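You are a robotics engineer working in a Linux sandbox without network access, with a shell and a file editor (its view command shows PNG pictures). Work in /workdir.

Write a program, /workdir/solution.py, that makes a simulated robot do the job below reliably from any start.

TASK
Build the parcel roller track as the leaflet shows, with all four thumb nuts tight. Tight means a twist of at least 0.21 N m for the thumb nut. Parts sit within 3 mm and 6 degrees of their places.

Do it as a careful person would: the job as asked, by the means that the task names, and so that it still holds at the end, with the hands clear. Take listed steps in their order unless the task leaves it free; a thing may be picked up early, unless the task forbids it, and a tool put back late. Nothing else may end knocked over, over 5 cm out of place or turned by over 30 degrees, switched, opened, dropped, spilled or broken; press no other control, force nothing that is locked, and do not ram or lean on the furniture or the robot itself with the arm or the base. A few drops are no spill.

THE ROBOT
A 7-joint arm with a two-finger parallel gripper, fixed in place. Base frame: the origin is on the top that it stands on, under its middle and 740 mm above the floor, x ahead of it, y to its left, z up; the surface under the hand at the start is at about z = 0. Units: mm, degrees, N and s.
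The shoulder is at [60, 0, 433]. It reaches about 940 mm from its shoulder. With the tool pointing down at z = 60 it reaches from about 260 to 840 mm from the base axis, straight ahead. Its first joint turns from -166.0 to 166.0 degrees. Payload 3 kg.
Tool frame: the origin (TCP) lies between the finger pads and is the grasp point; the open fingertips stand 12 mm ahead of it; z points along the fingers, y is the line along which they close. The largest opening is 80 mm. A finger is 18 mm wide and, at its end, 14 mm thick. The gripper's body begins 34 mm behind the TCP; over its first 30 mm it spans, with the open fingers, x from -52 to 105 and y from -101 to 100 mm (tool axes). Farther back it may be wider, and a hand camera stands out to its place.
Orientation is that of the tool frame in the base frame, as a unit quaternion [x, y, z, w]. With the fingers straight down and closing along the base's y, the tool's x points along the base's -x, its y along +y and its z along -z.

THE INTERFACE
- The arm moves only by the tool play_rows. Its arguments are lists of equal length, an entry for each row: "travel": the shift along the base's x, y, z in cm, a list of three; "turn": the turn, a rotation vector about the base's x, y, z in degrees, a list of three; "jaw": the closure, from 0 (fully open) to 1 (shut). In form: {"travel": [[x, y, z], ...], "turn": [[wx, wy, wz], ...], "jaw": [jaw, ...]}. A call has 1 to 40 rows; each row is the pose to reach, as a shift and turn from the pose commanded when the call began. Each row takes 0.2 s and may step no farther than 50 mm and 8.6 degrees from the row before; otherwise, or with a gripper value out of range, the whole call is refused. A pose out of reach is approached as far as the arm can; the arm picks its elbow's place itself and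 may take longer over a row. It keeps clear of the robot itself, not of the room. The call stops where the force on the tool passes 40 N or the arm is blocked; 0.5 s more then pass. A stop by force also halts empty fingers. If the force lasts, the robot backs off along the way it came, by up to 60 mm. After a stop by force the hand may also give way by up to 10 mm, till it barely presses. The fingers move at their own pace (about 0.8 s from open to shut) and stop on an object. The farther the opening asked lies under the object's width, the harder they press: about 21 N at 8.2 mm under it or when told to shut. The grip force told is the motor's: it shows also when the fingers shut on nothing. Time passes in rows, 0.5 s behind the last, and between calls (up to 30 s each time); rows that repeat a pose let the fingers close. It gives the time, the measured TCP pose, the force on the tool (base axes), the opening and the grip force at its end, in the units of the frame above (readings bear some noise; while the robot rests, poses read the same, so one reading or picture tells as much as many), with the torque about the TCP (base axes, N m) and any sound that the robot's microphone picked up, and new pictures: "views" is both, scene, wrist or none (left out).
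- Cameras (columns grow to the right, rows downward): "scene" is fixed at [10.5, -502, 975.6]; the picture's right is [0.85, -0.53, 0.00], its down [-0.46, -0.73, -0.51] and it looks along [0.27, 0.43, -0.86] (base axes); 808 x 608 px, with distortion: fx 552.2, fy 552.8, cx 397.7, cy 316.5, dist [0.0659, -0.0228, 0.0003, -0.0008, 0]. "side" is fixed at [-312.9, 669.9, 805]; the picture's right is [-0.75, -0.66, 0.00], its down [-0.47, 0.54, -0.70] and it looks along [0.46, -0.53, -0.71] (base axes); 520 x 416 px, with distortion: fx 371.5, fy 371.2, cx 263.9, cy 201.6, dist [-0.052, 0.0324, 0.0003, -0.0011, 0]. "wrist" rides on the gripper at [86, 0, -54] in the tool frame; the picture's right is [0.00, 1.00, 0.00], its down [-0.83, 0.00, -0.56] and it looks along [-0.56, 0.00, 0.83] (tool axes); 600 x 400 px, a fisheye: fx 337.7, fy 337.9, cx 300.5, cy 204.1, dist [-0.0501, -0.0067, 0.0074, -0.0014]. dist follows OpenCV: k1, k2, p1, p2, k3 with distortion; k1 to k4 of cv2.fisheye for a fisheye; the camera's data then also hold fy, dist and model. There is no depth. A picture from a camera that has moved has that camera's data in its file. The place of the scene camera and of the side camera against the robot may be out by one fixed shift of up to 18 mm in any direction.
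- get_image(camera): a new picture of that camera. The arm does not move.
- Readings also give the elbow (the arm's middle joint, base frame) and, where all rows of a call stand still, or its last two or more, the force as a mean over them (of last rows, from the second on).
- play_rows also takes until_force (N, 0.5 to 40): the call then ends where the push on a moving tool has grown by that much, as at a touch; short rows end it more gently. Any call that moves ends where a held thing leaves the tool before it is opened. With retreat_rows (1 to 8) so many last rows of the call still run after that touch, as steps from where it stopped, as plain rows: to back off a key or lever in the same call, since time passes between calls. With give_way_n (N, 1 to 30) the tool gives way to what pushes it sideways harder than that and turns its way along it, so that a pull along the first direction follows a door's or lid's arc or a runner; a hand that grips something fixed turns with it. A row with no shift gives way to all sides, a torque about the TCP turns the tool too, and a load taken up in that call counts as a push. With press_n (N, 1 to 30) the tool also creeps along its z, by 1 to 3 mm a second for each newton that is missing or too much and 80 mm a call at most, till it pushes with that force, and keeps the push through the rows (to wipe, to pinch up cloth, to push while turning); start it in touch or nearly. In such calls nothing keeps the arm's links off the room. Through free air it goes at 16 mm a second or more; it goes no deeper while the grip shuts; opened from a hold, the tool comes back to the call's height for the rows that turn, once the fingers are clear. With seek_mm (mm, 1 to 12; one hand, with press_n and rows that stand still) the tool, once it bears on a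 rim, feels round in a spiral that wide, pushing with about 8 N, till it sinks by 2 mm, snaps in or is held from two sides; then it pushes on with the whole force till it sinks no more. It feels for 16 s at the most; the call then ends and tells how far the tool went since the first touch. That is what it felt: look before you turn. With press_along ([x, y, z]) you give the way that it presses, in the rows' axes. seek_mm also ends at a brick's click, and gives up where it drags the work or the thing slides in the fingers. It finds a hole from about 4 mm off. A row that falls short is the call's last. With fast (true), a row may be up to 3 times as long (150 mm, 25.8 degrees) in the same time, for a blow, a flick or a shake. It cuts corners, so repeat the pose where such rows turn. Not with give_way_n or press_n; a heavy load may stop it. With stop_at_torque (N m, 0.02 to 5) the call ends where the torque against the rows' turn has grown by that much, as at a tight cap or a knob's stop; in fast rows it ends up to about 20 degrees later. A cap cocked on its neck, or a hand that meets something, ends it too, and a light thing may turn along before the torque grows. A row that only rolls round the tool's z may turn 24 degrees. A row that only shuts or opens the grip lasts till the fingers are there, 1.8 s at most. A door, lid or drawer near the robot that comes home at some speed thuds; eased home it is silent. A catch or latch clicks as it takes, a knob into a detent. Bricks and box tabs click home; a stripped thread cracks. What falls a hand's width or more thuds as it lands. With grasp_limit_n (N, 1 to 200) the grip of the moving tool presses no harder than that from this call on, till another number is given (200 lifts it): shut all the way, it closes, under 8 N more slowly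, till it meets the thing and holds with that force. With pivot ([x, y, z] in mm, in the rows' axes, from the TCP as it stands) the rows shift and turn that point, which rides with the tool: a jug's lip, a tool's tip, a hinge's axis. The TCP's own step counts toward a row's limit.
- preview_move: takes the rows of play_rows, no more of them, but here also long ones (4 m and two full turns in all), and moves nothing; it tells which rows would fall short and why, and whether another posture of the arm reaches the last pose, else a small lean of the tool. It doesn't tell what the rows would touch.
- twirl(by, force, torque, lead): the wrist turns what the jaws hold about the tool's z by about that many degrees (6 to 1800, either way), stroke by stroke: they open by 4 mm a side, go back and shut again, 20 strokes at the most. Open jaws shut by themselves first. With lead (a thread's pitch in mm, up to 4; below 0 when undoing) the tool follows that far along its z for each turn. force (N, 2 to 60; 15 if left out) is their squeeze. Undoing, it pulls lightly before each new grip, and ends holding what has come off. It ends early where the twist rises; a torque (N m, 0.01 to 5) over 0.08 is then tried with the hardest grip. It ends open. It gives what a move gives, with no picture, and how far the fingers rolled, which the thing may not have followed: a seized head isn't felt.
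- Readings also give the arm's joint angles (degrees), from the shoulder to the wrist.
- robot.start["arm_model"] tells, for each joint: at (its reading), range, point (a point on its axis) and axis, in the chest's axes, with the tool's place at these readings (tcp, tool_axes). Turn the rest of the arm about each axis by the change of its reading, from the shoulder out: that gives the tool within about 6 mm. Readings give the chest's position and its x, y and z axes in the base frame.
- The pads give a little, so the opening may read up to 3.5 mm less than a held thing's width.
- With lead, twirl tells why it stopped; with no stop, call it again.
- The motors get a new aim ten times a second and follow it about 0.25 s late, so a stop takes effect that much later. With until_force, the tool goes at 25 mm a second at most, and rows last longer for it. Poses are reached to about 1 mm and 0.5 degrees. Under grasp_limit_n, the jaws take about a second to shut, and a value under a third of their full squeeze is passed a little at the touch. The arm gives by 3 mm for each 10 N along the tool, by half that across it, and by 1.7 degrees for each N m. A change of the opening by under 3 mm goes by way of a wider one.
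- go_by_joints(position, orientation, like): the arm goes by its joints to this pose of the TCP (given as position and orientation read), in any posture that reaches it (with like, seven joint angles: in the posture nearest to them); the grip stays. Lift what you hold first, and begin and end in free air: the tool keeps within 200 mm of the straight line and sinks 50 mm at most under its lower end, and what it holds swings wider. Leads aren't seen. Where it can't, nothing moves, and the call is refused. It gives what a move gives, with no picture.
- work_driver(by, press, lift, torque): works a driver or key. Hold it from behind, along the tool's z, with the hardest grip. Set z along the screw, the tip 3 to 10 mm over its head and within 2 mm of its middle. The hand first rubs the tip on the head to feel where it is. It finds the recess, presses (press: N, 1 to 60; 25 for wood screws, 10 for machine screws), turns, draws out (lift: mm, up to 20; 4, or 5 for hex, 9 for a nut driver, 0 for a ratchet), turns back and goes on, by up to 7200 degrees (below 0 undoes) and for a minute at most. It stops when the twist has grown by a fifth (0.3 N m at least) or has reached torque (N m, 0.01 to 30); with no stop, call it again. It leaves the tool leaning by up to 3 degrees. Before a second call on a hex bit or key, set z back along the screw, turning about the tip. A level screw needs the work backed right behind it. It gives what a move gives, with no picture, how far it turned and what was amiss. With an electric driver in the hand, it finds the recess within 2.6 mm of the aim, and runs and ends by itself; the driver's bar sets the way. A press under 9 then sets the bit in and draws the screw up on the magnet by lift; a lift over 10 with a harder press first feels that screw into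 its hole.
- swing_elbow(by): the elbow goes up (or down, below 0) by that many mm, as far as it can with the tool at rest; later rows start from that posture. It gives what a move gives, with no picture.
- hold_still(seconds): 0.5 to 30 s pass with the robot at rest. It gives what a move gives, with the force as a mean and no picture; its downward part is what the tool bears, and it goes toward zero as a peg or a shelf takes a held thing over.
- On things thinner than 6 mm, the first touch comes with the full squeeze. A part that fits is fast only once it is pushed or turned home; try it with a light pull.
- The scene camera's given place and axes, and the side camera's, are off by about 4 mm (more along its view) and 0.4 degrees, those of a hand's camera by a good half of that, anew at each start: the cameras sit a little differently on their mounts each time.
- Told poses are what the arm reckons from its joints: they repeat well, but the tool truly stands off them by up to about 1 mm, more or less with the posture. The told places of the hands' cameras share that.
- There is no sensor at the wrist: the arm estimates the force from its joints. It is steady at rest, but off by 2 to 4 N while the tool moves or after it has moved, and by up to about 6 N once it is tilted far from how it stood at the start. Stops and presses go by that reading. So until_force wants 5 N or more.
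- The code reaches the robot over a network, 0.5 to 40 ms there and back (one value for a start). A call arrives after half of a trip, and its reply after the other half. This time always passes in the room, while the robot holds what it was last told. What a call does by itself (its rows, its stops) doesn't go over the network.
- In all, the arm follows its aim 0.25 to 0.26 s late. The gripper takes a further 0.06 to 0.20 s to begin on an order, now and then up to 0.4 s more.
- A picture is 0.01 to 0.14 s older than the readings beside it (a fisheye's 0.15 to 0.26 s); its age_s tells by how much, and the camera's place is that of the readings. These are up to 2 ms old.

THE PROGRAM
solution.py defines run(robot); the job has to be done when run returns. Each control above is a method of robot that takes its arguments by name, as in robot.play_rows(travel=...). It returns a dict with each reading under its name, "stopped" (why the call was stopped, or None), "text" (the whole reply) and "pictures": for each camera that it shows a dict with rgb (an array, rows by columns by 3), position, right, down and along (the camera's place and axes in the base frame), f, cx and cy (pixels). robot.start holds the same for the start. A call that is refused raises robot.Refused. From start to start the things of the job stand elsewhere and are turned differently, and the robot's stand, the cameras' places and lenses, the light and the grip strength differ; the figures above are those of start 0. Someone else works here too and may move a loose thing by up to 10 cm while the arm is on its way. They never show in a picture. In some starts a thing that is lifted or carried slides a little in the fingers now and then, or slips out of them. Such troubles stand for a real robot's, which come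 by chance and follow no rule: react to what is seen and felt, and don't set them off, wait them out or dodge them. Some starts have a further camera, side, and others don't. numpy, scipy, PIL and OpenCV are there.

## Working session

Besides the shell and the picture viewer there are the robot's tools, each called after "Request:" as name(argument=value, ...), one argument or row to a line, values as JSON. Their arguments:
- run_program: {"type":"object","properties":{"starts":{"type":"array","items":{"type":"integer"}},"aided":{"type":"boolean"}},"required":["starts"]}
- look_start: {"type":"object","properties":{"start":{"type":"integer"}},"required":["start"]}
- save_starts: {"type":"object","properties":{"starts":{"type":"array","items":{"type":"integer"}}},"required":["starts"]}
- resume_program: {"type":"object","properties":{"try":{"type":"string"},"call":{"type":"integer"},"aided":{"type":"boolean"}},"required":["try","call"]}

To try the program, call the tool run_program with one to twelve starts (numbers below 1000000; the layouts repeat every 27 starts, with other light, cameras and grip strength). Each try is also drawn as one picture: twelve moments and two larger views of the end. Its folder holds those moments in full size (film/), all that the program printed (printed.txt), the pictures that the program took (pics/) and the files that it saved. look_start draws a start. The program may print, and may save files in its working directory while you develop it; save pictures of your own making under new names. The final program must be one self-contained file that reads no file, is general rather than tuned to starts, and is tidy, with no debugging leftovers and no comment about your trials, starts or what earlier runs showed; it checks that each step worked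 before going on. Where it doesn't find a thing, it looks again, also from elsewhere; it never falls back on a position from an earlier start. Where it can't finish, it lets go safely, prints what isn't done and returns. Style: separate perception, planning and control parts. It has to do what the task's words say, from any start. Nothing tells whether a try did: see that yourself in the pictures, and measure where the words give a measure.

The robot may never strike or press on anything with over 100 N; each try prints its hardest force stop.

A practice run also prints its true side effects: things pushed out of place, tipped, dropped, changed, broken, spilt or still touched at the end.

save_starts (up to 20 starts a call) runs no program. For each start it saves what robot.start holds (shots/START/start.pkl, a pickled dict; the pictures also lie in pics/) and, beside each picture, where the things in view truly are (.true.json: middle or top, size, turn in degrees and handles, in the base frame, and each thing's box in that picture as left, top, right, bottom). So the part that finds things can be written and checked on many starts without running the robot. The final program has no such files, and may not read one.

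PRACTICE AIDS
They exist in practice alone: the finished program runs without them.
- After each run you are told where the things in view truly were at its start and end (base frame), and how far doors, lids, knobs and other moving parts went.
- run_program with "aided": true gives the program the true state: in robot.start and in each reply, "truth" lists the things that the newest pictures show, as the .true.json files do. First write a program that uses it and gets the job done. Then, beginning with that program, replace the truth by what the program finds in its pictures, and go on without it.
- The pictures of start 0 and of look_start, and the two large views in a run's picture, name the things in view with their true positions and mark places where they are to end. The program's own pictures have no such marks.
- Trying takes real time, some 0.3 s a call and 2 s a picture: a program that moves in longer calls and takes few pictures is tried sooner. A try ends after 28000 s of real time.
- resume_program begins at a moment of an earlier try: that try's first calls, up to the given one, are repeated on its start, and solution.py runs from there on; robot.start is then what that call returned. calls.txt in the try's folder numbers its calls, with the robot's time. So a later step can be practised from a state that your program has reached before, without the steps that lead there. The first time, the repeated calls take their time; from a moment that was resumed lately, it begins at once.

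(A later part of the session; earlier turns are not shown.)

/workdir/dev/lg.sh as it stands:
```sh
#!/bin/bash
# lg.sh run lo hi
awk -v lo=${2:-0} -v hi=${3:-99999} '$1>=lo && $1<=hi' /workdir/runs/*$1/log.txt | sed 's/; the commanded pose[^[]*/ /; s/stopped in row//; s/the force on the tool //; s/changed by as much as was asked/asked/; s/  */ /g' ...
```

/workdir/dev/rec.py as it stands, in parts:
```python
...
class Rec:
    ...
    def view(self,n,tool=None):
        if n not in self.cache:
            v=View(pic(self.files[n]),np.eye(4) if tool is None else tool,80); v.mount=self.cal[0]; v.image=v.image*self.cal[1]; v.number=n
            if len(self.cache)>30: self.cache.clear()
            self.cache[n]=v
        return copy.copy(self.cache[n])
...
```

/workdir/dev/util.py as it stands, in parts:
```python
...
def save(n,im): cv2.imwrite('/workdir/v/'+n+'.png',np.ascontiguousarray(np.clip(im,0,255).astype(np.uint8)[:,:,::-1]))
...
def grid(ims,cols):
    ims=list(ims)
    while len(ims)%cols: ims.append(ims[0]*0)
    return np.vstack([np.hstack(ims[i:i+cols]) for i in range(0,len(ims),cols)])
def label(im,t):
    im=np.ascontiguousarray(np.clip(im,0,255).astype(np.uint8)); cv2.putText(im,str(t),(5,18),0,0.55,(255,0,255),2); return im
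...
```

Request:
run_program(
  starts=[83,86,94,105],
  aided=true,
)

```text
start 83: the program ran to its end; ended at 1651 s after 623 calls; force stops 15, the hardest at 40 N; side effects: none; picture: runs/039_start83/film.png
truly, at the start (base frame, mm): track frame middle [304.0, 156.0, 45.0], turned -91.0 degrees; steel roller middle [97.0, 322.0, 15.0], turned 7.0 degrees; steel roller middle [260.0, 450.0, 23.0], turned 0.0 degrees; steel roller middle [355.0, 693.0, 15.0], turned 78.0 degrees; steel roller middle [438.0, 267.0, 15.0], turned 177.0 degrees; brake roller middle [630.0, 504.0, 15.0], turned -7.0 degrees; steel roller middle [155.0, 331.0, 15.0], turned 0.0 degrees; brake roller middle [551.0, 451.0, 15.0], turned 0.0 degrees; end stop middle [335.0, 590.0, 33.0], turned -90.0 degrees; keeper bar middle [370.0, -92.0, 20.0], turned 0.0 degrees; guide rail middle [370.0, -176.0, 24.0], turned 0.0 degrees; keeper bar middle [370.0, -134.0, 20.0], turned 0.0 degrees; guide rail middle [370.0, -218.0, 24.0], turned 0.0 degrees; spacer middle [426.0, -3.0, 10.0], turned 100.0 degrees; spacer middle [595.0, -216.0, 10.0], turned 106.0 degrees; spacer middle [568.0, -269.0, 10.0], turned 56.0 degrees
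truly, at the end (base frame, mm): track frame middle [303.0, 156.0, 45.0], turned -90.0 degrees; steel roller middle [97.0, 322.0, 15.0], turned 7.0 degrees; steel roller middle [260.0, 450.0, 23.0], turned 0.0 degrees; steel roller middle [355.0, 693.0, 15.0], turned 78.0 degrees; steel roller middle [304.0, 212.0, 34.0], turned -90.0 degrees; brake roller middle [636.0, 504.0, 15.0], turned -5.0 degrees; steel roller middle [304.0, 295.0, 34.0], turned -90.0 degrees; brake roller middle [302.0, 128.0, 34.0], turned 90.0 degrees; end stop middle [335.0, 590.0, 33.0], turned -90.0 degrees; keeper bar middle [370.0, -92.0, 20.0], turned 0.0 degrees; guide rail middle [370.0, -176.0, 24.0], turned 0.0 degrees; keeper bar middle [370.0, -134.0, 20.0], turned 0.0 degrees; guide rail middle [370.0, -218.0, 24.0], turned 0.0 degrees; spacer middle [426.0, -3.0, 10.0], turned 100.0 degrees; spacer middle [595.0, -216.0, 10.0], turned 106.0 degrees; spacer middle [568.0, -269.0, 10.0], turned 56.0 degrees
gers at the brake roller.
217 Setback: something was in the way of the fingers at the brake roller.
235 Setback: something was in the way of the fingers at the brake roller.
254 Setback: something was in the way of the fingers at the brake roller.
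272 Setback: something was in the way of the fingers at the brake roller.
290 Setback: something was in the way of the fingers at the brake roller.
310 Setback: something was in the way of the fingers at the brake roller.
331 Setback: something was in the way of the fingers at the brake roller.
351 Setback: something was in the way of the fingers at the brake roller.
372 Setback: something was in the way of the fingers at the brake roller.
392 Setback: something was in the way of the fingers at the brake roller.
410 Setback: something was in the way of the fingers at the brake roller.
427 Setback: something was in the way of the fingers at the brake roller.
445 Setback: something was in the way of the fingers at the brake roller.
463 Setback: something was in the way of the fingers at the brake roller.
482 Setback: something was in the way of the fingers at the brake roller.
502 Setback: something was in the way of the fingers at the brake roller.
524 Setback: something was in the way of the fingers at the brake roller.
546 Setback: something was in the way of the fingers at the brake roller.
565 Setback: something was in the way of the fingers at the brake roller.
583 Setback: something was in the way of the fingers at the brake roller.
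602 Setback: something was in the way of the fingers at the brake roller.
622 Setback: something was in the way of the fingers at the brake roller.
623 Not done: a brake roller is not in its place.
623 Not done: a steel roller is not in its place.
623 Not done: a steel roller is not in its place.
623 Not done: a steel roller is not in its place.
623 Not done: a end stop is not in its place.
623 Not done: a keeper bar is not in its place.
623 Not done: a keeper bar is not in its place.
623 Not done: a spacer is not in its place.
623 Not done: a spacer is not in its place.
623 Not done: a spacer is not in its place.
623 Not done: a spacer is not in its place.
623 Not done: a guide rail is not in its place.
623 Not done: a guide rail is not in its place.
623 Not done: a thumb nut is not in its place.
623 Not done: a thumb nut is not in its place.
623 Not done: a thumb nut is not in its place.
623 Not done: a thumb nut is not in its place.
623 ## robot 1651 s, real 2130 s, cpu 767 s

start 86: the program ran to its end; ended at 4234 s after 3015 calls; force stops 1, the hardest at 40 N; side effects: none; picture: runs/039_start86/film.png
truly, at the start (base frame, mm): track frame middle [252.0, 318.0, 45.0], turned -90.0 degrees; steel roller middle [17.0, 478.0, 15.0], turned -48.0 degrees; steel roller middle [159.0, 668.0, 22.0], turned -180.0 degrees; steel roller middle [260.0, 600.0, 23.0], turned 0.0 degrees; steel roller middle [310.0, 600.0, 23.0], turned 0.0 degrees; brake roller middle [556.0, 608.0, 15.0], turned 27.0 degrees; steel roller middle [360.0, 600.0, 23.0], turned 0.0 degrees; brake roller middle [460.0, 600.0, 23.0], turned 0.0 degrees; end stop middle [285.0, 740.0, 33.0], turned -90.0 degrees; keeper bar middle [320.0, 58.0, 20.0], turned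 0.0 degrees; guide rail middle [320.0, -26.0, 24.0], turned 0.0 degrees; keeper bar middle [318.0, 16.0, 20.0], turned 2.0 degrees; guide rail middle [455.0, -72.0, 22.0], turned 0.0 degrees; spacer middle [190.0, -178.0, 18.0], turned -176.0 degrees; spacer middle [267.0, -214.0, 10.0], turned -31.0 degrees; spacer middle [490.0, -167.0, 10.0], turned 81.0 degrees
truly, at the end (base frame, mm): track frame middle [249.0, 319.0, 45.0], turned -90.0 degrees; steel roller middle [249.0, 459.0, 34.0], turned -90.0 degrees; steel roller middle [250.0, 375.0, 34.0], turned 90.0 degrees; steel roller middle [250.0, 417.0, 34.0], turned -90.0 degrees; steel roller middle [249.0, 333.0, 34.0], turned -90.0 degrees; brake roller middle [250.0, 207.0, 34.0], turned 90.0 degrees; steel roller middle [249.0, 249.0, 34.0], turned 90.0 degrees; brake roller middle [250.0, 291.0, 34.0], turned 90.0 degrees; end stop middle [249.0, 172.0, 55.0], turned 90.0 degrees; keeper bar middle [172.0, 319.0, 42.0], turned -90.0 degrees; guide rail middle [172.0, 320.0, 70.0], turned -90.0 degrees; keeper bar middle [328.0, 319.0, 42.0], turned 90.0 degrees; guide rail middle [327.0, 318.0, 70.0], turned -90.0 degrees; spacer middle [327.0, 146.0, 54.0], turned 174.0 degrees; spacer middle [171.0, 147.0, 54.0], turned 123.0 degrees; spacer middle [328.0, 491.0, 54.0], turned 50.0 degrees
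109 Setback: the brake roller slipped out of the fingers.
533 Setback: there is no free way for the arm.
796 Setback: the thumb nut was not where it had been seen.
972 Setback: a nut is not tight yet.
1065 Setback: the thumb nut slipped out of the fingers.
1569 Setback: a nut is not tight yet.
1759 Setback: a nut is not tight yet.
1780 Setback: a nut is not tight yet.
1816 Setback: a nut is not tight yet.
1837 Setback: a nut is not tight yet.
2321 Setback: a nut is not tight yet.
2785 Setback: a nut is not tight yet.
2804 Setback: a nut is not tight yet.
2823 Setback: a nut is not tight yet.
2842 Setback: a nut is not tight yet.
2861 Setback: a nut is not tight yet.
2877 Setback: a nut is not tight yet.
2893 Setback: a nut is not tight yet.
2909 Setback: a nut is not tight yet.
2925 Setback: a nut is not tight yet.
2941 Setback: a nut is not tight yet.
2957 Setback: a nut is not tight yet.
2976 Setback: a nut is not tight yet.
2995 Setback: a nut is not tight yet.
3014 Setback: a nut is not tight yet.
3015 Not done: a thumb nut is not in its place.
3015 Not done: a thumb nut is not tight.
3015 ## robot 4234 s, real 7648 s, cpu 209 s

start 94: the program ran to its end; ended at 1956 s after 1167 calls; force stops 1, the hardest at 40 N; side effects: none; picture: runs/039_start94/film.png
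truly, at the start (base frame, mm): track frame middle [446.0, 47.0, 45.0], turned -136.0 degrees; steel roller middle [347.0, 318.0, 15.0], turned 178.0 degrees; steel roller middle [635.0, 268.0, 23.0], turned -45.0 degrees; steel roller middle [679.0, 240.0, 23.0], turned -45.0 degrees; steel roller middle [714.0, 205.0, 23.0], turned -45.0 degrees; brake roller middle [785.0, 134.0, 23.0], turned -45.0 degrees; steel roller middle [750.0, 170.0, 23.0], turned -45.0 degrees; brake roller middle [621.0, -8.0, 15.0], turned -36.0 degrees; end stop middle [795.0, 322.0, 33.0], turned -135.0 degrees; keeper bar middle [338.0, -185.0, 20.0], turned -45.0 degrees; guide rail middle [279.0, -245.0, 24.0], turned -45.0 degrees; keeper bar middle [308.0, -215.0, 20.0], turned -45.0 degrees; guide rail middle [249.0, -274.0, 24.0], turned -45.0 degrees; spacer middle [179.0, -471.0, 10.0], turned 77.0 degrees; spacer middle [124.0, -406.0, 10.0], turned -130.0 degrees; spacer middle [3.0, -289.0, 10.0], turned -107.0 degrees
truly, at the end (base frame, mm): track frame middle [445.0, 47.0, 45.0], turned -136.0 degrees; steel roller middle [546.0, 143.0, 34.0], turned 44.0 degrees; steel roller middle [486.0, 86.0, 34.0], turned -136.0 degrees; steel roller middle [516.0, 115.0, 34.0], turned -136.0 degrees; steel roller middle [455.0, 57.0, 34.0], turned 44.0 degrees; brake roller middle [424.0, 29.0, 34.0], turned -136.0 degrees; steel roller middle [394.0, -1.0, 34.0], turned -136.0 degrees; brake roller middle [363.0, -30.0, 34.0], turned -136.0 degrees; end stop middle [339.0, -55.0, 55.0], turned 44.0 degrees; keeper bar middle [391.0, 104.0, 42.0], turned 44.0 degrees; guide rail middle [498.0, -9.0, 70.0], turned 44.0 degrees; keeper bar middle [498.0, -8.0, 42.0],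 turned 44.0 degrees; guide rail middle [391.0, 104.0, 70.0], turned -136.0 degrees; spacer middle [266.0, -15.0, 54.0], turned 164.0 degrees; spacer middle [622.0, 110.0, 54.0], turned -161.0 degrees; spacer middle [374.0, -128.0, 54.0], turned -58.0 degrees
135 Setback: something was in the way of the fingers at the brake roller.
1167 The roller track is built and its four nuts are tight.
1167 ## robot 1956 s, real 3160 s, cpu 193 s

start 105: the program ran to its end; ended at 1399 s after 620 calls; force stops 3, the hardest at 40 N; side effects: none; picture: runs/039_start105/film.png
truly, at the start (base frame, mm): track frame middle [339.0, 345.0, 45.0], turned -86.0 degrees; steel roller middle [89.0, 594.0, 15.0], turned 109.0 degrees; steel roller middle [122.0, 404.0, 15.0], turned 172.0 degrees; steel roller middle [310.0, 650.0, 23.0], turned 0.0 degrees; steel roller middle [360.0, 650.0, 23.0], turned 0.0 degrees; brake roller middle [460.0, 650.0, 23.0], turned 0.0 degrees; steel roller middle [410.0, 650.0, 23.0], turned 0.0 degrees; brake roller middle [550.0, 656.0, 15.0], turned -1.0 degrees; end stop middle [335.0, 790.0, 33.0], turned -90.0 degrees; keeper bar middle [370.0, 108.0, 20.0], turned 0.0 degrees; guide rail middle [374.0, 15.0, 24.0], turned 0.0 degrees; keeper bar middle [366.0, 57.0, 20.0], turned -2.0 degrees; guide rail middle [432.0, -29.0, 24.0], turned 3.0 degrees; spacer middle [241.0, -225.0, 10.0], turned -54.0 degrees; spacer middle [299.0, -190.0, 10.0], turned -96.0 degrees; spacer middle [259.0, -144.0, 18.0], turned 42.0 degrees
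truly, at the end (base frame, mm): track frame middle [339.0, 345.0, 45.0], turned -86.0 degrees; steel roller middle [335.0, 400.0, 34.0], turned 94.0 degrees; steel roller middle [329.0, 485.0, 34.0], turned 94.0 degrees; steel roller middle [310.0, 650.0, 23.0], turned 0.0 degrees; steel roller middle [360.0, 650.0, 23.0], turned 0.0 degrees; brake roller middle [341.0, 316.0, 34.0], turned 94.0 degrees; steel roller middle [410.0, 649.0, 23.0], turned 0.0 degrees; brake roller middle [550.0, 656.0, 15.0], turned -1.0 degrees; end stop middle [335.0, 790.0, 33.0], turned -90.0 degrees; keeper bar middle [370.0, 108.0, 20.0], turned 0.0 degrees; guide rail middle [374.0, 15.0, 24.0], turned 0.0 degrees; keeper bar middle [366.0, 57.0, 20.0], turned -2.0 degrees; guide rail middle [432.0, -29.0, 24.0], turned 3.0 degrees; spacer middle [241.0, -225.0, 10.0], turned -54.0 degrees; spacer middle [299.0, -190.0, 10.0], turned -96.0 degrees; spacer middle [259.0, -144.0, 18.0], turned 42.0 degrees
gers at the brake roller.
191 Setback: something was in the way of the fingers at the brake roller.
212 Setback: something was in the way of the fingers at the brake roller.
231 Setback: something was in the way of the fingers at the brake roller.
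252 Setback: something was in the way of the fingers at the brake roller.
271 Setback: something was in the way of the fingers at the brake roller.
290 Setback: something was in the way of the fingers at the brake roller.
309 Setback: something was in the way of the fingers at the brake roller.
330 Setback: something was in the way of the fingers at the brake roller.
349 Setback: something was in the way of the fingers at the brake roller.
370 Setback: something was in the way of the fingers at the brake roller.
391 Setback: something was in the way of the fingers at the brake roller.
410 Setback: something was in the way of the fingers at the brake roller.
431 Setback: something was in the way of the fingers at the brake roller.
453 Setback: something was in the way of the fingers at the brake roller.
473 Setback: something was in the way of the fingers at the brake roller.
493 Setback: something was in the way of the fingers at the brake roller.
514 Setback: something was in the way of the fingers at the brake roller.
535 Setback: something was in the way of the fingers at the brake roller.
556 Setback: something was in the way of the fingers at the brake roller.
577 Setback: something was in the way of the fingers at the brake roller.
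598 Setback: something was in the way of the fingers at the brake roller.
619 Setback: something was in the way of the fingers at the brake roller.
620 Not done: a brake roller is not in its place.
620 Not done: a steel roller is not in its place.
620 Not done: a steel roller is not in its place.
620 Not done: a steel roller is not in its place.
620 Not done: a end stop is not in its place.
620 Not done: a keeper bar is not in its place.
620 Not done: a keeper bar is not in its place.
620 Not done: a spacer is not in its place.
620 Not done: a spacer is not in its place.
620 Not done: a spacer is not in its place.
620 Not done: a spacer is not in its place.
620 Not done: a guide rail is not in its place.
620 Not done: a guide rail is not in its place.
620 Not done: a thumb nut is not in its place.
620 Not done: a thumb nut is not in its place.
620 Not done: a thumb nut is not in its place.
620 Not done: a thumb nut is not in its place.
620 ## robot 1399 s, real 1716 s, cpu 531 s
```

```bash
cd /workdir/dev; ./lg.sh 039_start83 120 260 150 | head -90
```

```text
 122 265 miss [-0.1 0.4 0.6]
 123 266 gap 29.5
 125 269 place 2 4 [ 39. 13. -0. 164. 1. 3. -142.]
 128 273 held [ 2.3 -0.1 0.1 0.2 0.5 0. ] 0.53
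 128 273 frame 2.1 0.61
 131 282 wiggled to -4.2
 133 284 held [ 0.2 0.1 0.1 0.1 -0.2 -0. ] 0.43
 133 284 ends [-0.7 -0.5]
 138 290 frame 2.6 0.59
 141 296 gauge [ 0. -0.9 0.6] 0.52
 141 296 seat [ 1.5 0.5 -1.2 0.1 0.1 0. ] 0.6
 141 296 brake roller [28. 0. 34.]
 145 307 see [551.5 451.1 15.6 89.7 -0.1 -0. ] [0.4 1.9 0.4] 0.66 0.66 0
 145 307 pick 8 [-0. 4. 0.] 6 36 [ 84. 63. -45. 97. 57. 41. 103.]
 150 319 see [551.1 451.2 15.3 89.7 0.1 -0. ] [-0.4 0.1 -0.4] 0.52 0.46 0
 153 324 stop: 12: asked [551.2 451. 23.8]
 153 324 miss [ 0.2 -1. 4.5]
 155 326 stop: 4: asked [552.6 450.4 23.5]
 155 326 miss [ 0.8 -0.3 4. ]
 156 328 gap 29.2
 158 330 place 5 4 [ 17. 22. 20. 148. 149. -14. -114.]
 164 341 held [ 0.7 0. -0.3 -0.3 0.1 -0. ] 0.4
 164 341 frame 0.7 0.62
 167 350 wiggled to -5.1
 169 352 held [ 0.1 -0. -0. -0. -0.1 0. ] 0.42
 169 352 ends [-0.4 0. ]
 176 362 frame 1.5 0.62
 179 368 gauge [0.2 0.3 0.1] 0.57
 179 368 seat [-0.5 0.2 -0.8 -0.1 0. 0. ] 0.59
 179 368 brake roller [112. 0. 34.]
 183 377 see [629.6 505.7 15. 83.4 0.5 0. ] [ 2.1 1.6 -2.5] 0.53 0.53 0
 183 377 pick 21 [0. 7.5 0. ] 30 32 [ 47. 58. -3. 84. -50. 29. -174.]
 187 385 see [629.3 504.5 14.5 83.2 -0. 0. ] [-0.4 -1.2 -0.6] 0.45 0.48 0
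 190 389 stop: 11: asked [617.3 505.6 34.2]
 190 389 miss [ 0.3 -0.6 14.8]
 192 392 stop: 4: asked [617.3 505.7 35.9]
 192 392 miss [ 0.1 0.3 16.3]
 194 394 stop: 5: passed its limit at 40 N (the readings are from after the stop); the c [615. 506.9 33.4]
 194 394 miss [-0.7 -0.1 15.4]
 197 397 Setback: something was in the way of the fingers at the brake roller.
 199 400 brake roller [112. 0. 34.]
 203 416 see [629.2 505. 15.4 83.4 -0.1 0. ] [-0.1 0.5 1. ] 0.65 0.65 0
 203 416 pick 20 [0. 7.5 0. ] 30 36 [ 45. 58. -1. 84. -53. 29. 7.]
 207 423 see [629.4 505.3 15.7 82.8 1. 0. ] [0.2 0.3 0.2] 0.53 0.47 0
 210 428 stop: 11: passed its limit at 40 N (the readings are from after the stop); the [618.3 507.2 34.6]
 210 428 miss [ 0.2 -0.4 14.5]
 212 430 stop: 5: asked [616.9 507.2 33.7]
 212 430 miss [ 0. -0. 14.4]
 214 432 stop: 4: asked [619. 508.1 36.5]
 214 432 miss [ 1. -0.7 15.9]
 217 436 Setback: something was in the way of the fingers at the brake roller.
 219 438 brake roller [112. 0. 34.]
 221 447 see [630.2 505.8 15. 83.5 0.6 0. ] [ 0.8 0.5 -0.7] 0.54 0.54 0
 221 447 pick 23 [22. 7.5 0. ] 30 32 [ 66. 59. -26. 92. -15. 17. -194.]
 225 456 see [629.9 505.7 14.1 83.3 0.3 0. ] [-0.3 -0.1 -0.8] 0.5 0.47 0
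 228 462 stop: 10: asked [613. 485.8 34.5]
 228 462 miss [-0.2 1.2 16.5]
 230 464 stop: 4: asked [616.6 485.7 35.7]
 230 464 miss [-0.4 -0.6 15.8]
 232 466 stop: 4: asked [612.4 485.6 33.7]
 232 466 miss [ 0.1 -0.1 16.1]
 235 469 Setback: something was in the way of the fingers at the brake roller.
 237 472 brake roller [112. 0. 34.]
 240 488 see [629.7 504.2 15.1 83.2 -0.5 0. ] [-0.2 -1.6 1. ] 0.51 0.51 0
 240 488 pick 25 [ 0. 7.5 24. ] 30 51 [ 65. 60. -21. 94. 24. 2. -24.]
 244 499 see [629.6 504.2 14.9 83.4 -0.1 0. ] [-0.1 0. -0.2] 0.47 0.48 0
 247 505 stop: 13: asked [625.8 504.1 26.3]
 247 505 miss [-0.3 0.7 4.8]
 249 507 stop: 4: asked [624. 505.3 26.2]
 249 507 miss [-0.1 0.5 5.3]
 251 509 stop: 4: asked [626.8 503.9 26.3]
 251 509 miss [-0. -0.5 4.4]
 254 512 Setback: something was in the way of the fingers at the brake roller.
 256 515 brake roller [112. 0. 34.]
 258 530 see [630.1 504.1 15.4 82.9 -0.1 0. ] [ 0.6 -0.1 0.5] 0.52 0.52 0
 258 530 pick 23 [-22. 7.5 0. ] 30 32 [ 71. 61. -30. 93. -3. 16. -22.]
```

```bash
cd /workdir/dev; ./lg.sh 039_start105 105 200 150 | head -60; echo; ./lg.sh 039_start94 115 165 150
```

```text
 106 183 held [ 0.2 -0. 0. 0.1 0.6 0. ] 0.33
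 106 183 frame 0.7 0.54
 110 194 wiggled to -4.4
 112 195 held [ 0.1 0. 0.1 -0. -0.1 -0. ] 0.33
 112 195 ends [-0.1 0.2]
 117 201 frame 0.4 0.56
 117 201 seat [-0. -0.4 0.1 -0.1 0.1 -0. ] 0.51
 117 201 brake roller [112. 0. 34.]
 120 207 see [549.5 655.5 15.7 88.6 -0.4 0.1] [ 2.9 0.5 -3.3] 0.59 0.59 0
 120 207 pick 11 [22. 4. 0.] 18 36 [ 50. 69. 9. 62. -34. 43. -192.]
 124 214 see [549.4 655.5 15.5 88.7 -0.3 0.1] [-0.1 0.1 -0.2] 0.54 0.5 0
 127 219 stop: 11: asked [543.9 632.6 29.9]
 127 219 miss [ 1. 0.3 11.3]
 129 221 stop: 4: asked [546.9 633.5 29.9]
 129 221 miss [ 0. -0.6 10.4]
 131 224 stop: 4: asked [542.1 633.4 30.3]
 131 224 miss [ 0.1 -0.1 12.3]
 134 227 Setback: something was in the way of the fingers at the brake roller.
 136 229 brake roller [112. 0. 34.]
 139 236 see [549.6 655.7 15.2 88.6 -0.6 0.1] [ 0.2 0.2 -0.3] 0.52 0.52 0
 139 236 pick 12 [ -0. 4. -12.] 22 36 [ 46. 67. 11. 69. -36. 27. -192.]
 143 244 see [549.5 655.8 15.3 88.7 -0.2 0.1] [-0.1 0. 0.1] 0.45 0.41 0
 146 249 stop: 11: asked [545.2 653.1 31.7]
 146 249 miss [-0. -1. 13.2]
 148 251 stop: 4: asked [545.8 652.5 31.6]
 148 251 miss [ 0.6 0.4 13. ]
 150 254 stop: 4: asked [542.3 653.8 31.6]
 150 254 miss [-0.8 -0.2 13.8]
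 153 257 Setback: something was in the way of the fingers at the brake roller.
 155 259 brake roller [112. 0. 34.]
 158 270 see [549.4 657. 15. 88.7 0.1 0.1] [-0. 1.2 -0.3] 0.51 0.51 0
 158 270 pick 18 [ 22. 7.5 -12. ] 27 36 [ 54. 62. -2. 78. -35. 18. -186.]
 162 279 see [549.4 655.7 15.5 88.7 -0.1 0.1] [-0. -1.3 0.5] 0.52 0.56 0
 165 284 stop: 11: asked [540.2 631.6 34.1]
 165 284 miss [-0.5 0.4 13.2]
 167 287 stop: 4: asked [541.9 631.2 34.2]
 167 287 miss [-0.1 0.8 12.7]
 169 289 stop: 4: asked [539.3 631.3 34.1]
 169 289 miss [-0.3 -0.8 13.7]
 172 292 Setback: something was in the way of the fingers at the brake roller.
 174 294 brake roller [112. 0. 34.]
 177 308 see [549.5 656.1 15.2 88.5 -0.8 0.1] [ 0.1 0.4 -0.3] 0.52 0.52 0
 177 308 pick 20 [43. 7.5 12. ] 26 36 [ 59. 72. -1. 54. -30. 56. -190.]
 181 318 see [549.4 656. 15.4 88.6 -0.3 0.1] [-0. -0.1 0.2] 0.53 0.55 0
 184 323 stop: 10: asked [538.8 617.4 36. ]
 184 323 miss [-1. 0.4 16. ]
 186 325 stop: 4: asked [539.9 616.5 40. ]
 186 325 miss [ 0.6 -0.1 18.9]
 188 328 stop: 5: asked [537.3 615.5 34.1]
 188 328 miss [ 0.7 0.5 14.5]
 191 331 Setback: something was in the way of the fingers at the brake roller.
 193 333 brake roller [112. 0. 34.]
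 196 347 see [549.3 657.2 15. 88.7 0.2 0.1] [-0.1 1.2 -0.5] 0.5 0.5 0
 196 347 pick 20 [43. 4. 0.] 18 36 [ 41. 68. 21. 67. -49. 45. -186.]

 117 204 frame 0.7 0.59
 117 204 seat [-0.6 -0.1 -0.2 0.3 -0. -0. ] 0.57
 117 204 brake roller [112. 0. 34.]
 121 237 see [620.7 -8.7 15.3 54. -0.6 -0. ] [1.3 0.1 0.1] 0.63 0.63 0
 121 237 pick 36 [22. 7.5 12. ] 14 62 [ 8. 37. -5. 129. 2. 0. -12.]
 125 257 see [620.6 -8.5 14.9 54.3 -0.2 -0. ] [-0.1 0.2 -0.4] 0.56 0.55 0
 128 262 stop: 13: asked [632.6 10.3 27.6]
 128 262 miss [0.5 0.2 5.2]
 130 265 stop: 4: asked [632.3 13.5 26.7]
 130 265 miss [ 0.9 -1.1 4.5]
 132 267 stop: 4: asked [633.4 8.3 27.4]
 132 267 miss [0.7 0.3 4.7]
 135 270 Setback: something was in the way of the fingers at the brake roller.
 137 273 brake roller [112. 0. 34.]
 140 303 see [621.1 -8.8 15.1 54.1 -0.5 -0. ] [ 0.5 -0.3 0.3] 0.63 0.63 0
 140 303 pick 35 [-43. 7.5 -24. ] 24 51 [ -3. 36. 3. 123. -57. 31. -29.]
 144 322 see [621.1 -8.7 15.1 54.1 -0.6 -0. ] [-0.1 0.1 -0.1] 0.59 0.55 0
 149 330 miss [0. 0.6 1.1]
 150 331 gap 29.5
 152 334 place 3 4 [ -2. 10. -1. 162. 34. 30. 10.]
 156 339 held [-3.8 0.2 0.1 -0.4 0.2 0. ] 0.28
 156 339 frame 0.4 0.47
 160 350 wiggled to -4.8
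 162 351 held [-0.4 -0.3 -0.3 0.2 -0. -0. ] 0.35
 162 351 ends [-0.4 -0.5]
```

```bash
cd /workdir/dev; cat > t60.py <<'E'
from rec import *
ims=[]
for run,ns in (('039_start83',(183,187,203,244)),('039_start105',(120,124,139,143)),('039_start94',(121,125))):
    r=Rec(run)
    for n in ns:
        v=r.view(n,r.tools[n][0]); ims.append(label(v.image,f'{run[-3:]} {n}'))
save('a',grid(ims,3))
E
OMP_NUM_THREADS=1 python3 t60.py
```

```text
(no output)
```

View /workdir/v/a.png

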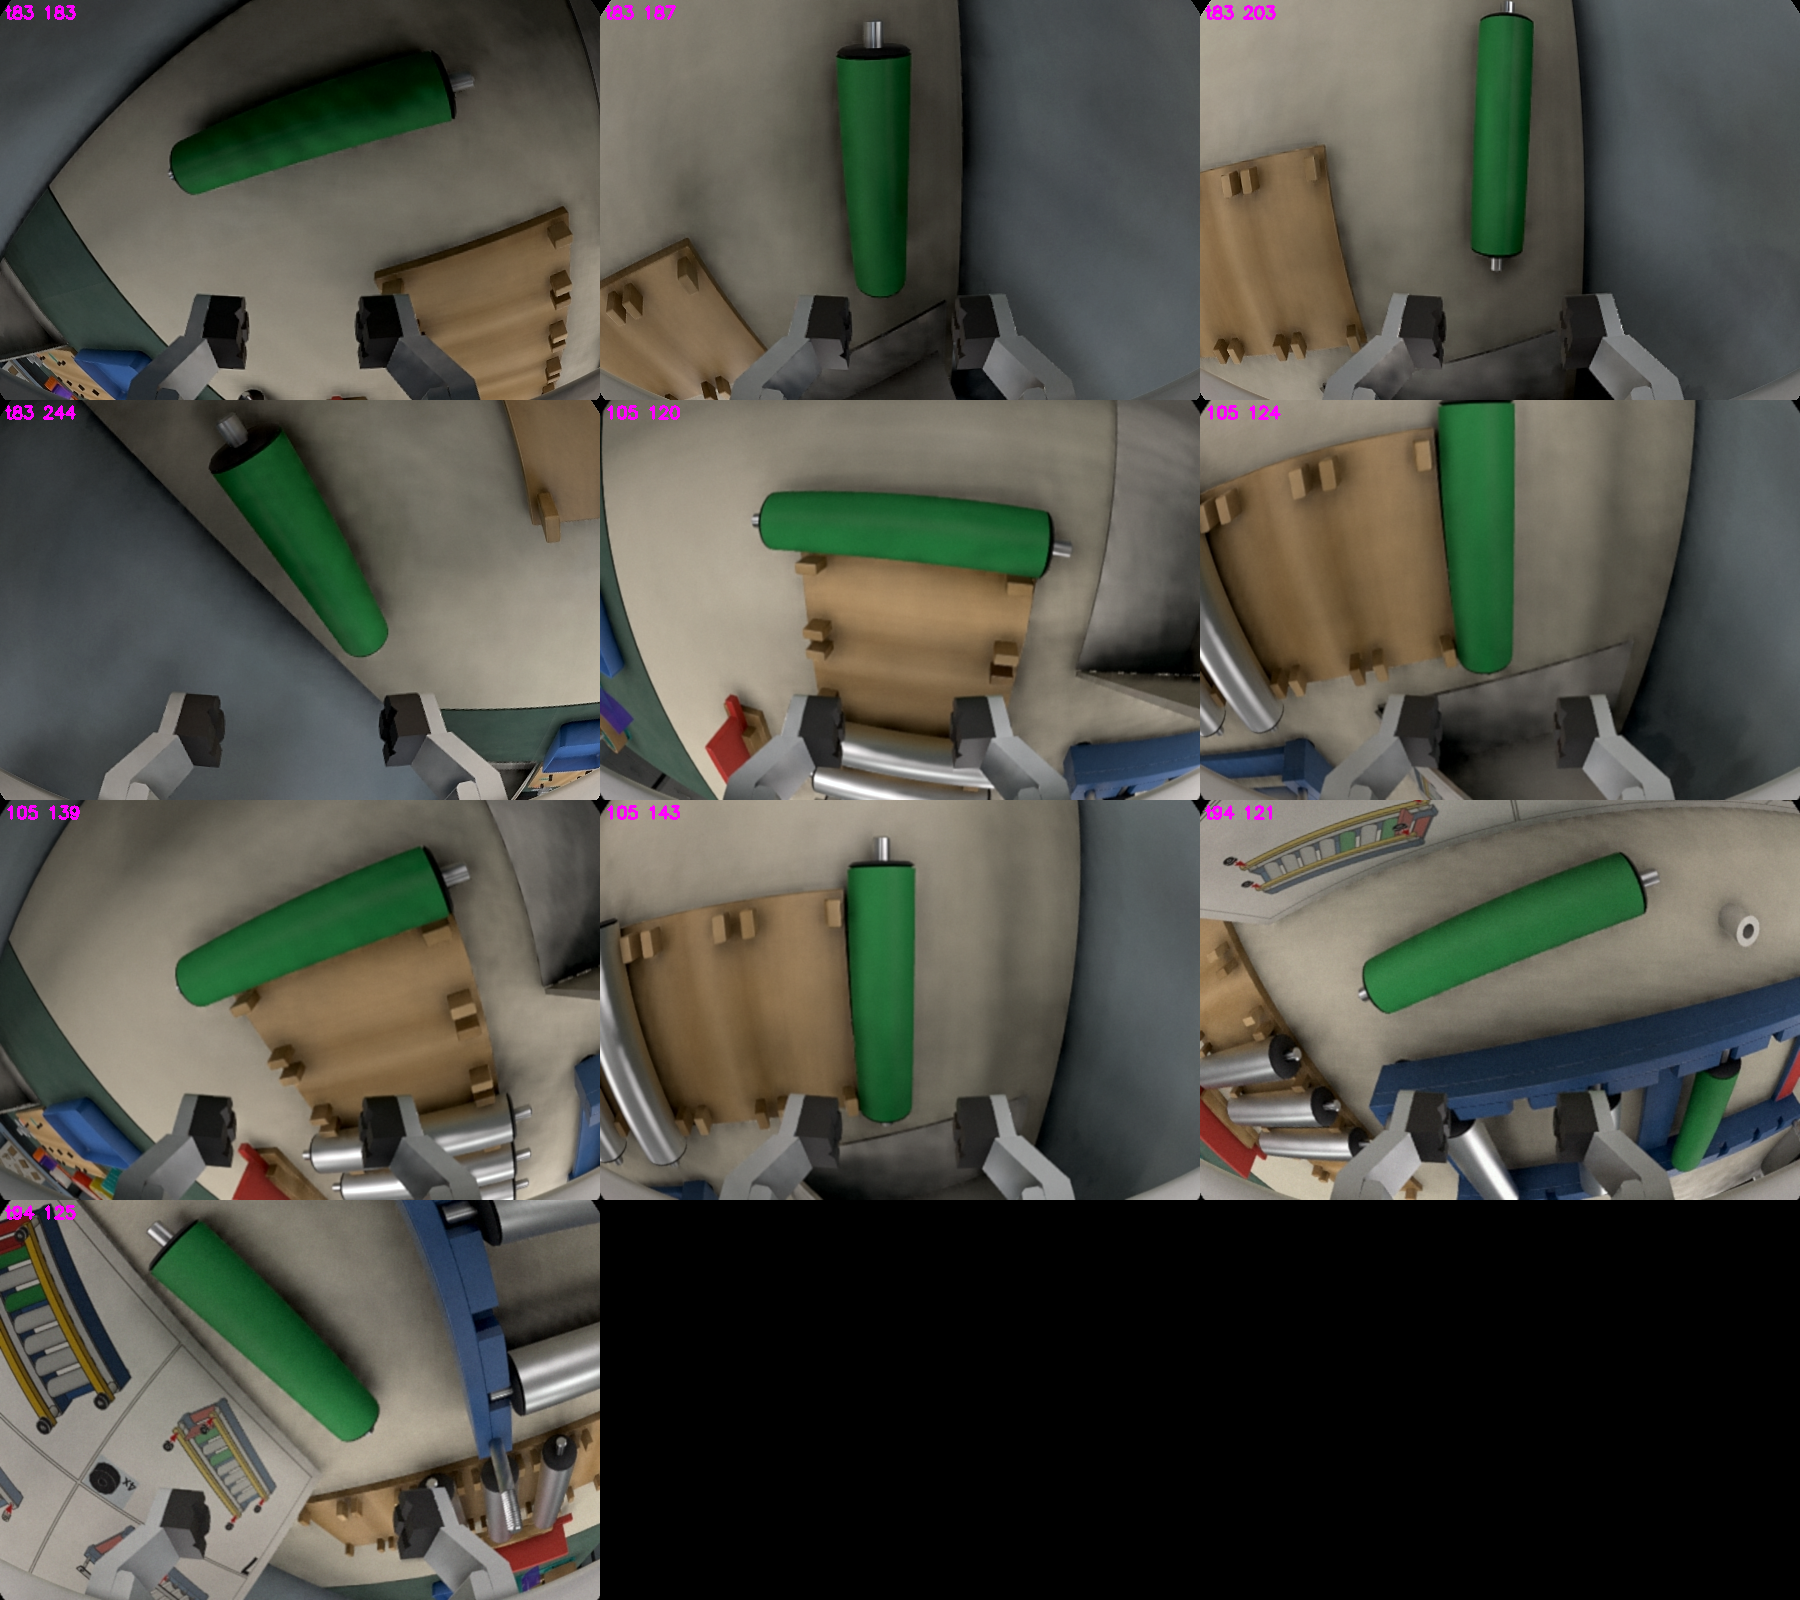

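```bash
cd /workdir/dev; ./lg.sh 039_start86 95 125 130; echo ...;  ./lg.sh 039_start86 520 545 130; echo ...; ./lg.sh 039_start86 780 1130 130 | grep -v 'torque' | head -80
```

```text
 95 172 see [459.8 600.4 23.4 89.9 0. -0. ] [-0.1 0. -1.1] 0.56 0.56 0
 95 172 pick 3 [-0. 4. 0.] 6 36 [ 57. 55. 0. 84. -8. 38. -26.]
 99 178 see [459.9 600.4 23.5 89.8 -0.2 -0. ] [ 0. -0.1 0.1] 0.5 0.45 0
 102 184 miss [ 0.1 -0.2 -0.5]
 103 185 gap 29.3
 105 187 place 1 4 [ 57. 15. -0. 162. 0. 3. 56.]
 109 193 Setback: the brake roller slipped out of the fingers.
 115 201 search [(array([252.4, 290.2, 34. , -0.3, 0.2, -0. ]), 0.53)]
 115 201 brake roller [28. 0. 34.]
 117 204 see [251.6 290. 34.6 -0.4 -0.7 0. ] [-0.8 -0.1 0.6] 0.58 0.58 0
 117 204 pick 6 [-0. 4. 0.] 1 36 [ 59. 18. -2. 162. 1. -0. -124.]
 120 210 see [252. 290.4 34.3 -0.1 0.2 -0. ] [ 0.4 0.4 -0.2] 0.48 0.44 0
 123 215 miss [-0.2 0.3 -0.5]
 124 216 gap 29.3
...
 520 917 see [455.1 -71.7 22. 0.3 5.1 -0. ] [0.3 0.8 0.2] 0.58 0.58 0
 520 917 pick 12 [45. 4. 0.] 5 25 [ -9. 20. -2. 156. -2. 9. -190.]
 526 929 see [455.1 -71.7 22.2 0.3 5.1 -0. ] [-0. 0.1 0.2] 0.54 0.47 0
 529 934 miss [-0.3 -0.2 -0. ]
 530 935 gap 18.6
 533 939 place 6 1 [ 68. 9. -0. 168. 1. 3. -203.]
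 533 939 Setback: there is no free way for the arm.
 534 943 set down [ 90.7 727.1 16. ] 0
...
 784 1369 frame 2.8 0.5
 787 1375 gauge [-0. -1.2 0.6] 0.43
 787 1375 seat [-0.3 0.2 -0.4 0. -0. 0. ] 0.57
 787 1375 thumb nut [-172. 78. 83.5]
 790 1382 see [ 467. -104.8 9.9 -0. 0. 0. ] [-15.3 14.9 2.2] 0.0 0.11 0
 796 1395 search [(array([ 556. , -180. , 5.8, 0. , -0. , -0. ]), 0.6)]
 796 1395 Setback: the thumb nut was not where it had been seen.
 797 1396 thumb nut [-172. 78. 83.5]
 799 1400 see [ 319.5 -252.6 5.8 -0. -0. -0. ] [-0. 2.1 0.6] 0.64 0.64 0
 799 1400 pick 2 [-0. 10.5 0. ] 0 37 [-44. 24. -0. 158. -0. -2. -44.]
 802 1406 see [ 319.5 -253.5 7.6 -0. -0. -0. ] [ 0. -0.9 1.7] 0.62 0.64 0
 805 1413 miss [-0.1 0.1 0.4]
 806 1414 gap 27.0
 808 1417 place 1 8 [ 71. 33. -9. 123. 12. 25. 103.]
 814 1427 held [ 0.5 -0. -0.3 -0. 0.3 -0.1] 0.7
 814 1427 frame 0.7 0.48
 819 1436 wiggled to -5.0
 820 1437 stop: 2: asked [327.1 491.8 102.4]
 821 1437 held [ 0.4 0. -0.1 -0. 0.3 -0. ] 0.68
 821 1437 ends [-0.4 -0.4]
 826 1443 frame 2.2 0.48
 829 1450 gauge [ 0.5 1.2 -0.1] 0.43
 829 1450 seat [-0.8 -1.5 7.8 0. -0. -0. ] 0.59
 829 1450 tighten 120 [ 60. 32. 1. 124. -2. 24. 32.]
 959 1653 strokes 27 120 0 35.3 [ 66. 38. -4. 121. 7. 21. 86.]
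 966 1661 frame 2.6 0.45
 969 1668 gauge [-1.1 1. -0.2] 0.47
 969 1668 seat [-0.7 -1.6 -0.3 0. -0. -0. ] 0.55
 972 1673 seat again [-0.6 -2. 0.1 0. 0. -0. ] 0.53
 972 1673 Setback: a nut is not tight yet.
 973 1674 tighten 120 [ 59. 32. 2. 123. -2. 25. 32.]
1042 1779 strokes 14 120 3 35.3 [ 42. 40. 16. 120. -26. 23. -11.]
1049 1786 frame 1.5 0.55
1052 1794 gauge [-0.8 -1. -0. ] 0.53
1052 1794 seat [-0.2 0.1 0.1 0. 0. 0. ] 0.57
1052 1794 thumb nut [172. -78. 83.5]
1055 1802 see [ 211.2 -255.8 5.9 -0. 0. -0. ] [ 1.1 0.5 -0.1] 0.66 0.66 0
1055 1802 pick 12 [-0. 10.5 0. ] 0 37 [ -59. 22. 0. 168. 0. -10. -160.]
1059 1812 see [ 210.9 -255.4 7.2 -0. 0. -0. ] [-0.4 0.3 1.2] 0.63 0.62 0
1062 1818 miss [0.4 0.2 0.7]
1063 1819 gap 27.4
1065 1822 stop: 5: the held thing left the tool [ 211.1 -256.1 96.5]
1065 1822 Setback: the thumb nut slipped out of the fingers.
1073 1835 search [(array([ 211.8, -256.9, 7.2, 0. , -0. , 0. ]), 0.64)]
1073 1835 thumb nut [172. -78. 83.5]
1075 1840 see [ 212.5 -257.9 5.7 0. -0. 0. ] [ 0.7 -0.9 -1.5] 0.66 0.66 0
1075 1840 pick 12 [-0. 10.5 0. ] 0 37 [-59. 22. 0. 168. 0. -10. 80.]
1078 1845 see [ 211.9 -257. 7.9 0. -0. 0. ] [-0.6 0.8 2.2] 0.62 0.67 0
1082 1853 miss [ 0.7 -0. -0.6]
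1083 1854 gap 27.4
1085 1856 place 9 8 [ 37. 12. 25. 160. 150. -11. -98.]
1090 1865 held [ 0.2 0. -0.2 -0. 0.1 -0. ] 0.67
1090 1865 frame 1.0 0.4
1095 1874 wiggled to -5.2
1096 1875 stop: 2: asked [174. 147.8 101.5]
1097 1876 held [ 0.5 0. -0.2 0. -0.6 -0. ] 0.69
1097 1876 ends [-0.4 -0.4]
1104 1885 frame 2.6 0.51
1107 1892 gauge [-0.1 -0.8 0.2] 0.39
1107 1892 seat [ 0.2 0.6 7.6 0. -0. 0. ] 0.59
1107 1892 tighten 30 [ 72. 12. -30. 160. -150. -12. -167.]
```

```bash
cd /workdir/dev; ./lg.sh 039_start86 1130 2830 150 | grep -v 'frame\|gauge' | head -90; echo; ./lg.sh 039_start94 700 1200 150 | grep 'strokes\|tighten\|seat\|stop'
```

```text
1555 2385 strokes 108 30 0 35.3 [ 27. 24. 8. 162. -146. 6. -178.]
1567 2403 seat [-0.2 0.4 1.8 0. 0. 0. ] 0.58
1569 2407 seat again [-0.2 0.4 1.8 0. 0. 0. ] 0.56
1569 2407 Setback: a nut is not tight yet.
1570 2408 tighten 30 [ 72. 12. -30. 160. -150. -12. -167.]
1736 2596 stop: 4: the torque grew by the amount asked [173.4 147.9 94.1]
1740 2601 stop: 4: the torque grew by the amount asked [173.7 147.9 93.9]
1744 2605 stop: 4: the torque grew by the amount asked [173.8 147.8 93.4]
1745 2607 strokes 40 30 3 35.3 [ 33. 24. 5. 160. -152. 5. -171.]
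1757 2625 seat [-3.3 0.8 -0.3 0. -0. -0. ] 0.58
1759 2629 seat again [-3.3 0.8 -0.3 0. -0. -0. ] 0.56
1759 2629 Setback: a nut is not tight yet.
1760 2631 tighten 30 [ 32. 11. 30. 160. 149. -11. -88.]
1778 2660 seat [-4.3 -1.1 0.1 0. 0. 0. ] 0.58
1780 2663 seat again [-4.3 -1.1 0.1 0. 0. 0. ] 0.56
1780 2663 Setback: a nut is not tight yet.
1781 2665 tighten 30 [ 70. 11. -30. 160. -150. -11. 12.]
1790 2679 stop: 4: the torque grew by the amount asked [174.4 146.1 93.8]
1795 2685 stop: 4: the torque grew by the amount asked [174.2 145.9 94. ]
1800 2691 stop: 4: the torque grew by the amount asked [174. 145.5 93.5]
1801 2692 strokes 3 30 3 35.3 [ 22. 24. 11. 163. -143. 8. -3.]
1813 2711 seat [-3. 0.8 -0.3 0. -0. -0. ] 0.59
1816 2716 seat again [-3. 0.9 -0.3 0. -0. 0. ] 0.55
1816 2716 Setback: a nut is not tight yet.
1817 2718 tighten 30 [ 32. 11. 30. 161. 150. -11. -89.]
1835 2746 seat [ 0.5 1.8 -0.1 0. -0. 0. ] 0.54
1837 2749 seat again [ 0.4 1.7 -0.1 0. -0. 0. ] 0.53
1837 2749 Setback: a nut is not tight yet.
1838 2751 tighten 30 [ 32. 12. 30. 160. 149. -11. -88.]
2103 3057 stop: 4: the torque grew by the amount asked [174.7 146.2 93.1]
2309 3291 strokes 108 30 0 35.3 [ 90. 24. -16. 164. 137. 9. -61.]
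2321 3310 seat [ 0.5 0.3 -0.2 0. -0. 0. ] 0.56
2321 3310 Setback: a nut is not tight yet.
2322 3312 tighten 30 [ 72. 12. -30. 160. -150. -11. -167.]
2523 3560 stop: 4: the torque grew by the amount asked [172.5 147.2 93.2]
2773 3860 strokes 108 30 0 35.3 [ 33. 24. 5. 160. -152. 5. -170.]
2785 3878 seat [-0.6 0.7 0.3 0. -0. -0. ] 0.56
2785 3878 Setback: a nut is not tight yet.
2786 3879 tighten 30 [ 72. 11. -30. 160. -150. -11. -167.]
2804 3909 seat [-0. 0.2 -0.4 0. -0. 0. ] 0.58
2804 3909 Setback: a nut is not tight yet.
2805 3910 tighten 30 [ 72. 11. -30. 160. -150. -11. -167.]
2823 3940 seat [-0.2 0.1 -0.4 0. -0. -0. ] 0.58
2823 3940 Setback: a nut is not tight yet.
2824 3941 tighten 30 [ 72. 11. -30. 160. -150. -11. -167.]

 711 1259 stop: 4: the torque grew by the amount asked [515.3 222.4 94. ]
 716 1265 stop: 4: the torque grew by the amount asked [516.1 222.5 94.2]
 720 1270 stop: 5: the torque grew by the amount asked [515.4 222.3 93.5]
 721 1270 strokes 21 120 3 34.6 [ 21. 34. 4. 132. -8. 15. 5.]
 728 1278 seat [ 0.4 -0.5 0.6 0. -0. -0. ] 0.62
 760 1332 seat [ 0.9 1. 8.1 0. 0. -0. ] 0.64
 760 1332 tighten 120 [ 12. 34. -1. 120. 2. 26. 10.]
 848 1469 stop: 4: the torque grew by the amount asked [623.1 110.3 94.4]
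 852 1474 stop: 4: the torque grew by the amount asked [622.9 110.6 94. ]
 856 1478 stop: 5: the torque grew by the amount asked [623. 110.6 93.6]
 857 1479 strokes 21 120 3 34.9 [ 6. 39. 4. 119. -7. 21. -8.]
 864 1486 seat [-0.4 0.4 -0.8 -0. 0. 0. ] 0.64
 902 1552 seat [-0.7 -1.2 7.6 0. 0. -0. ] 0.65
 902 1552 tighten 120 [ -3. 15. 14. 162. 137. -5. -6.]
 997 1701 stop: 5: the torque grew by the amount asked [267.5 -16.5 93.3]
1002 1707 stop: 3: the torque grew by the amount asked [267.5 -16.5 94.3]
1006 1711 stop: 3: the torque grew by the amount asked [267.5 -16. 94.3]
1007 1712 strokes 21 120 3 35.3 [ 54. 27. -31. 165. 122. 16. -35.]
1015 1722 seat [ 0.5 -0.8 -0.2 0. 0. -0. ] 0.67
1050 1784 seat [-0.2 -1.1 7.8 0. 0. 0. ] 0.62
1050 1784 tighten 120 [-23. 14. 0. 164. -1. 3. 24.]
1145 1928 stop: 5: the torque grew by the amount asked [ 375.6 -128.6 94.2]
1150 1934 stop: 3: the torque grew by the amount asked [ 376.3 -127.7 93.8]
1155 1940 stop: 3: the torque grew by the amount asked [ 375.6 -127.7 94.1]
1156 1940 strokes 21 120 3 35.3 [-23. 23. -2. 161. -14. -4. -24.]
1166 1954 seat [-0.1 0.7 -0.5 0. 0. -0. ] 0.64
```

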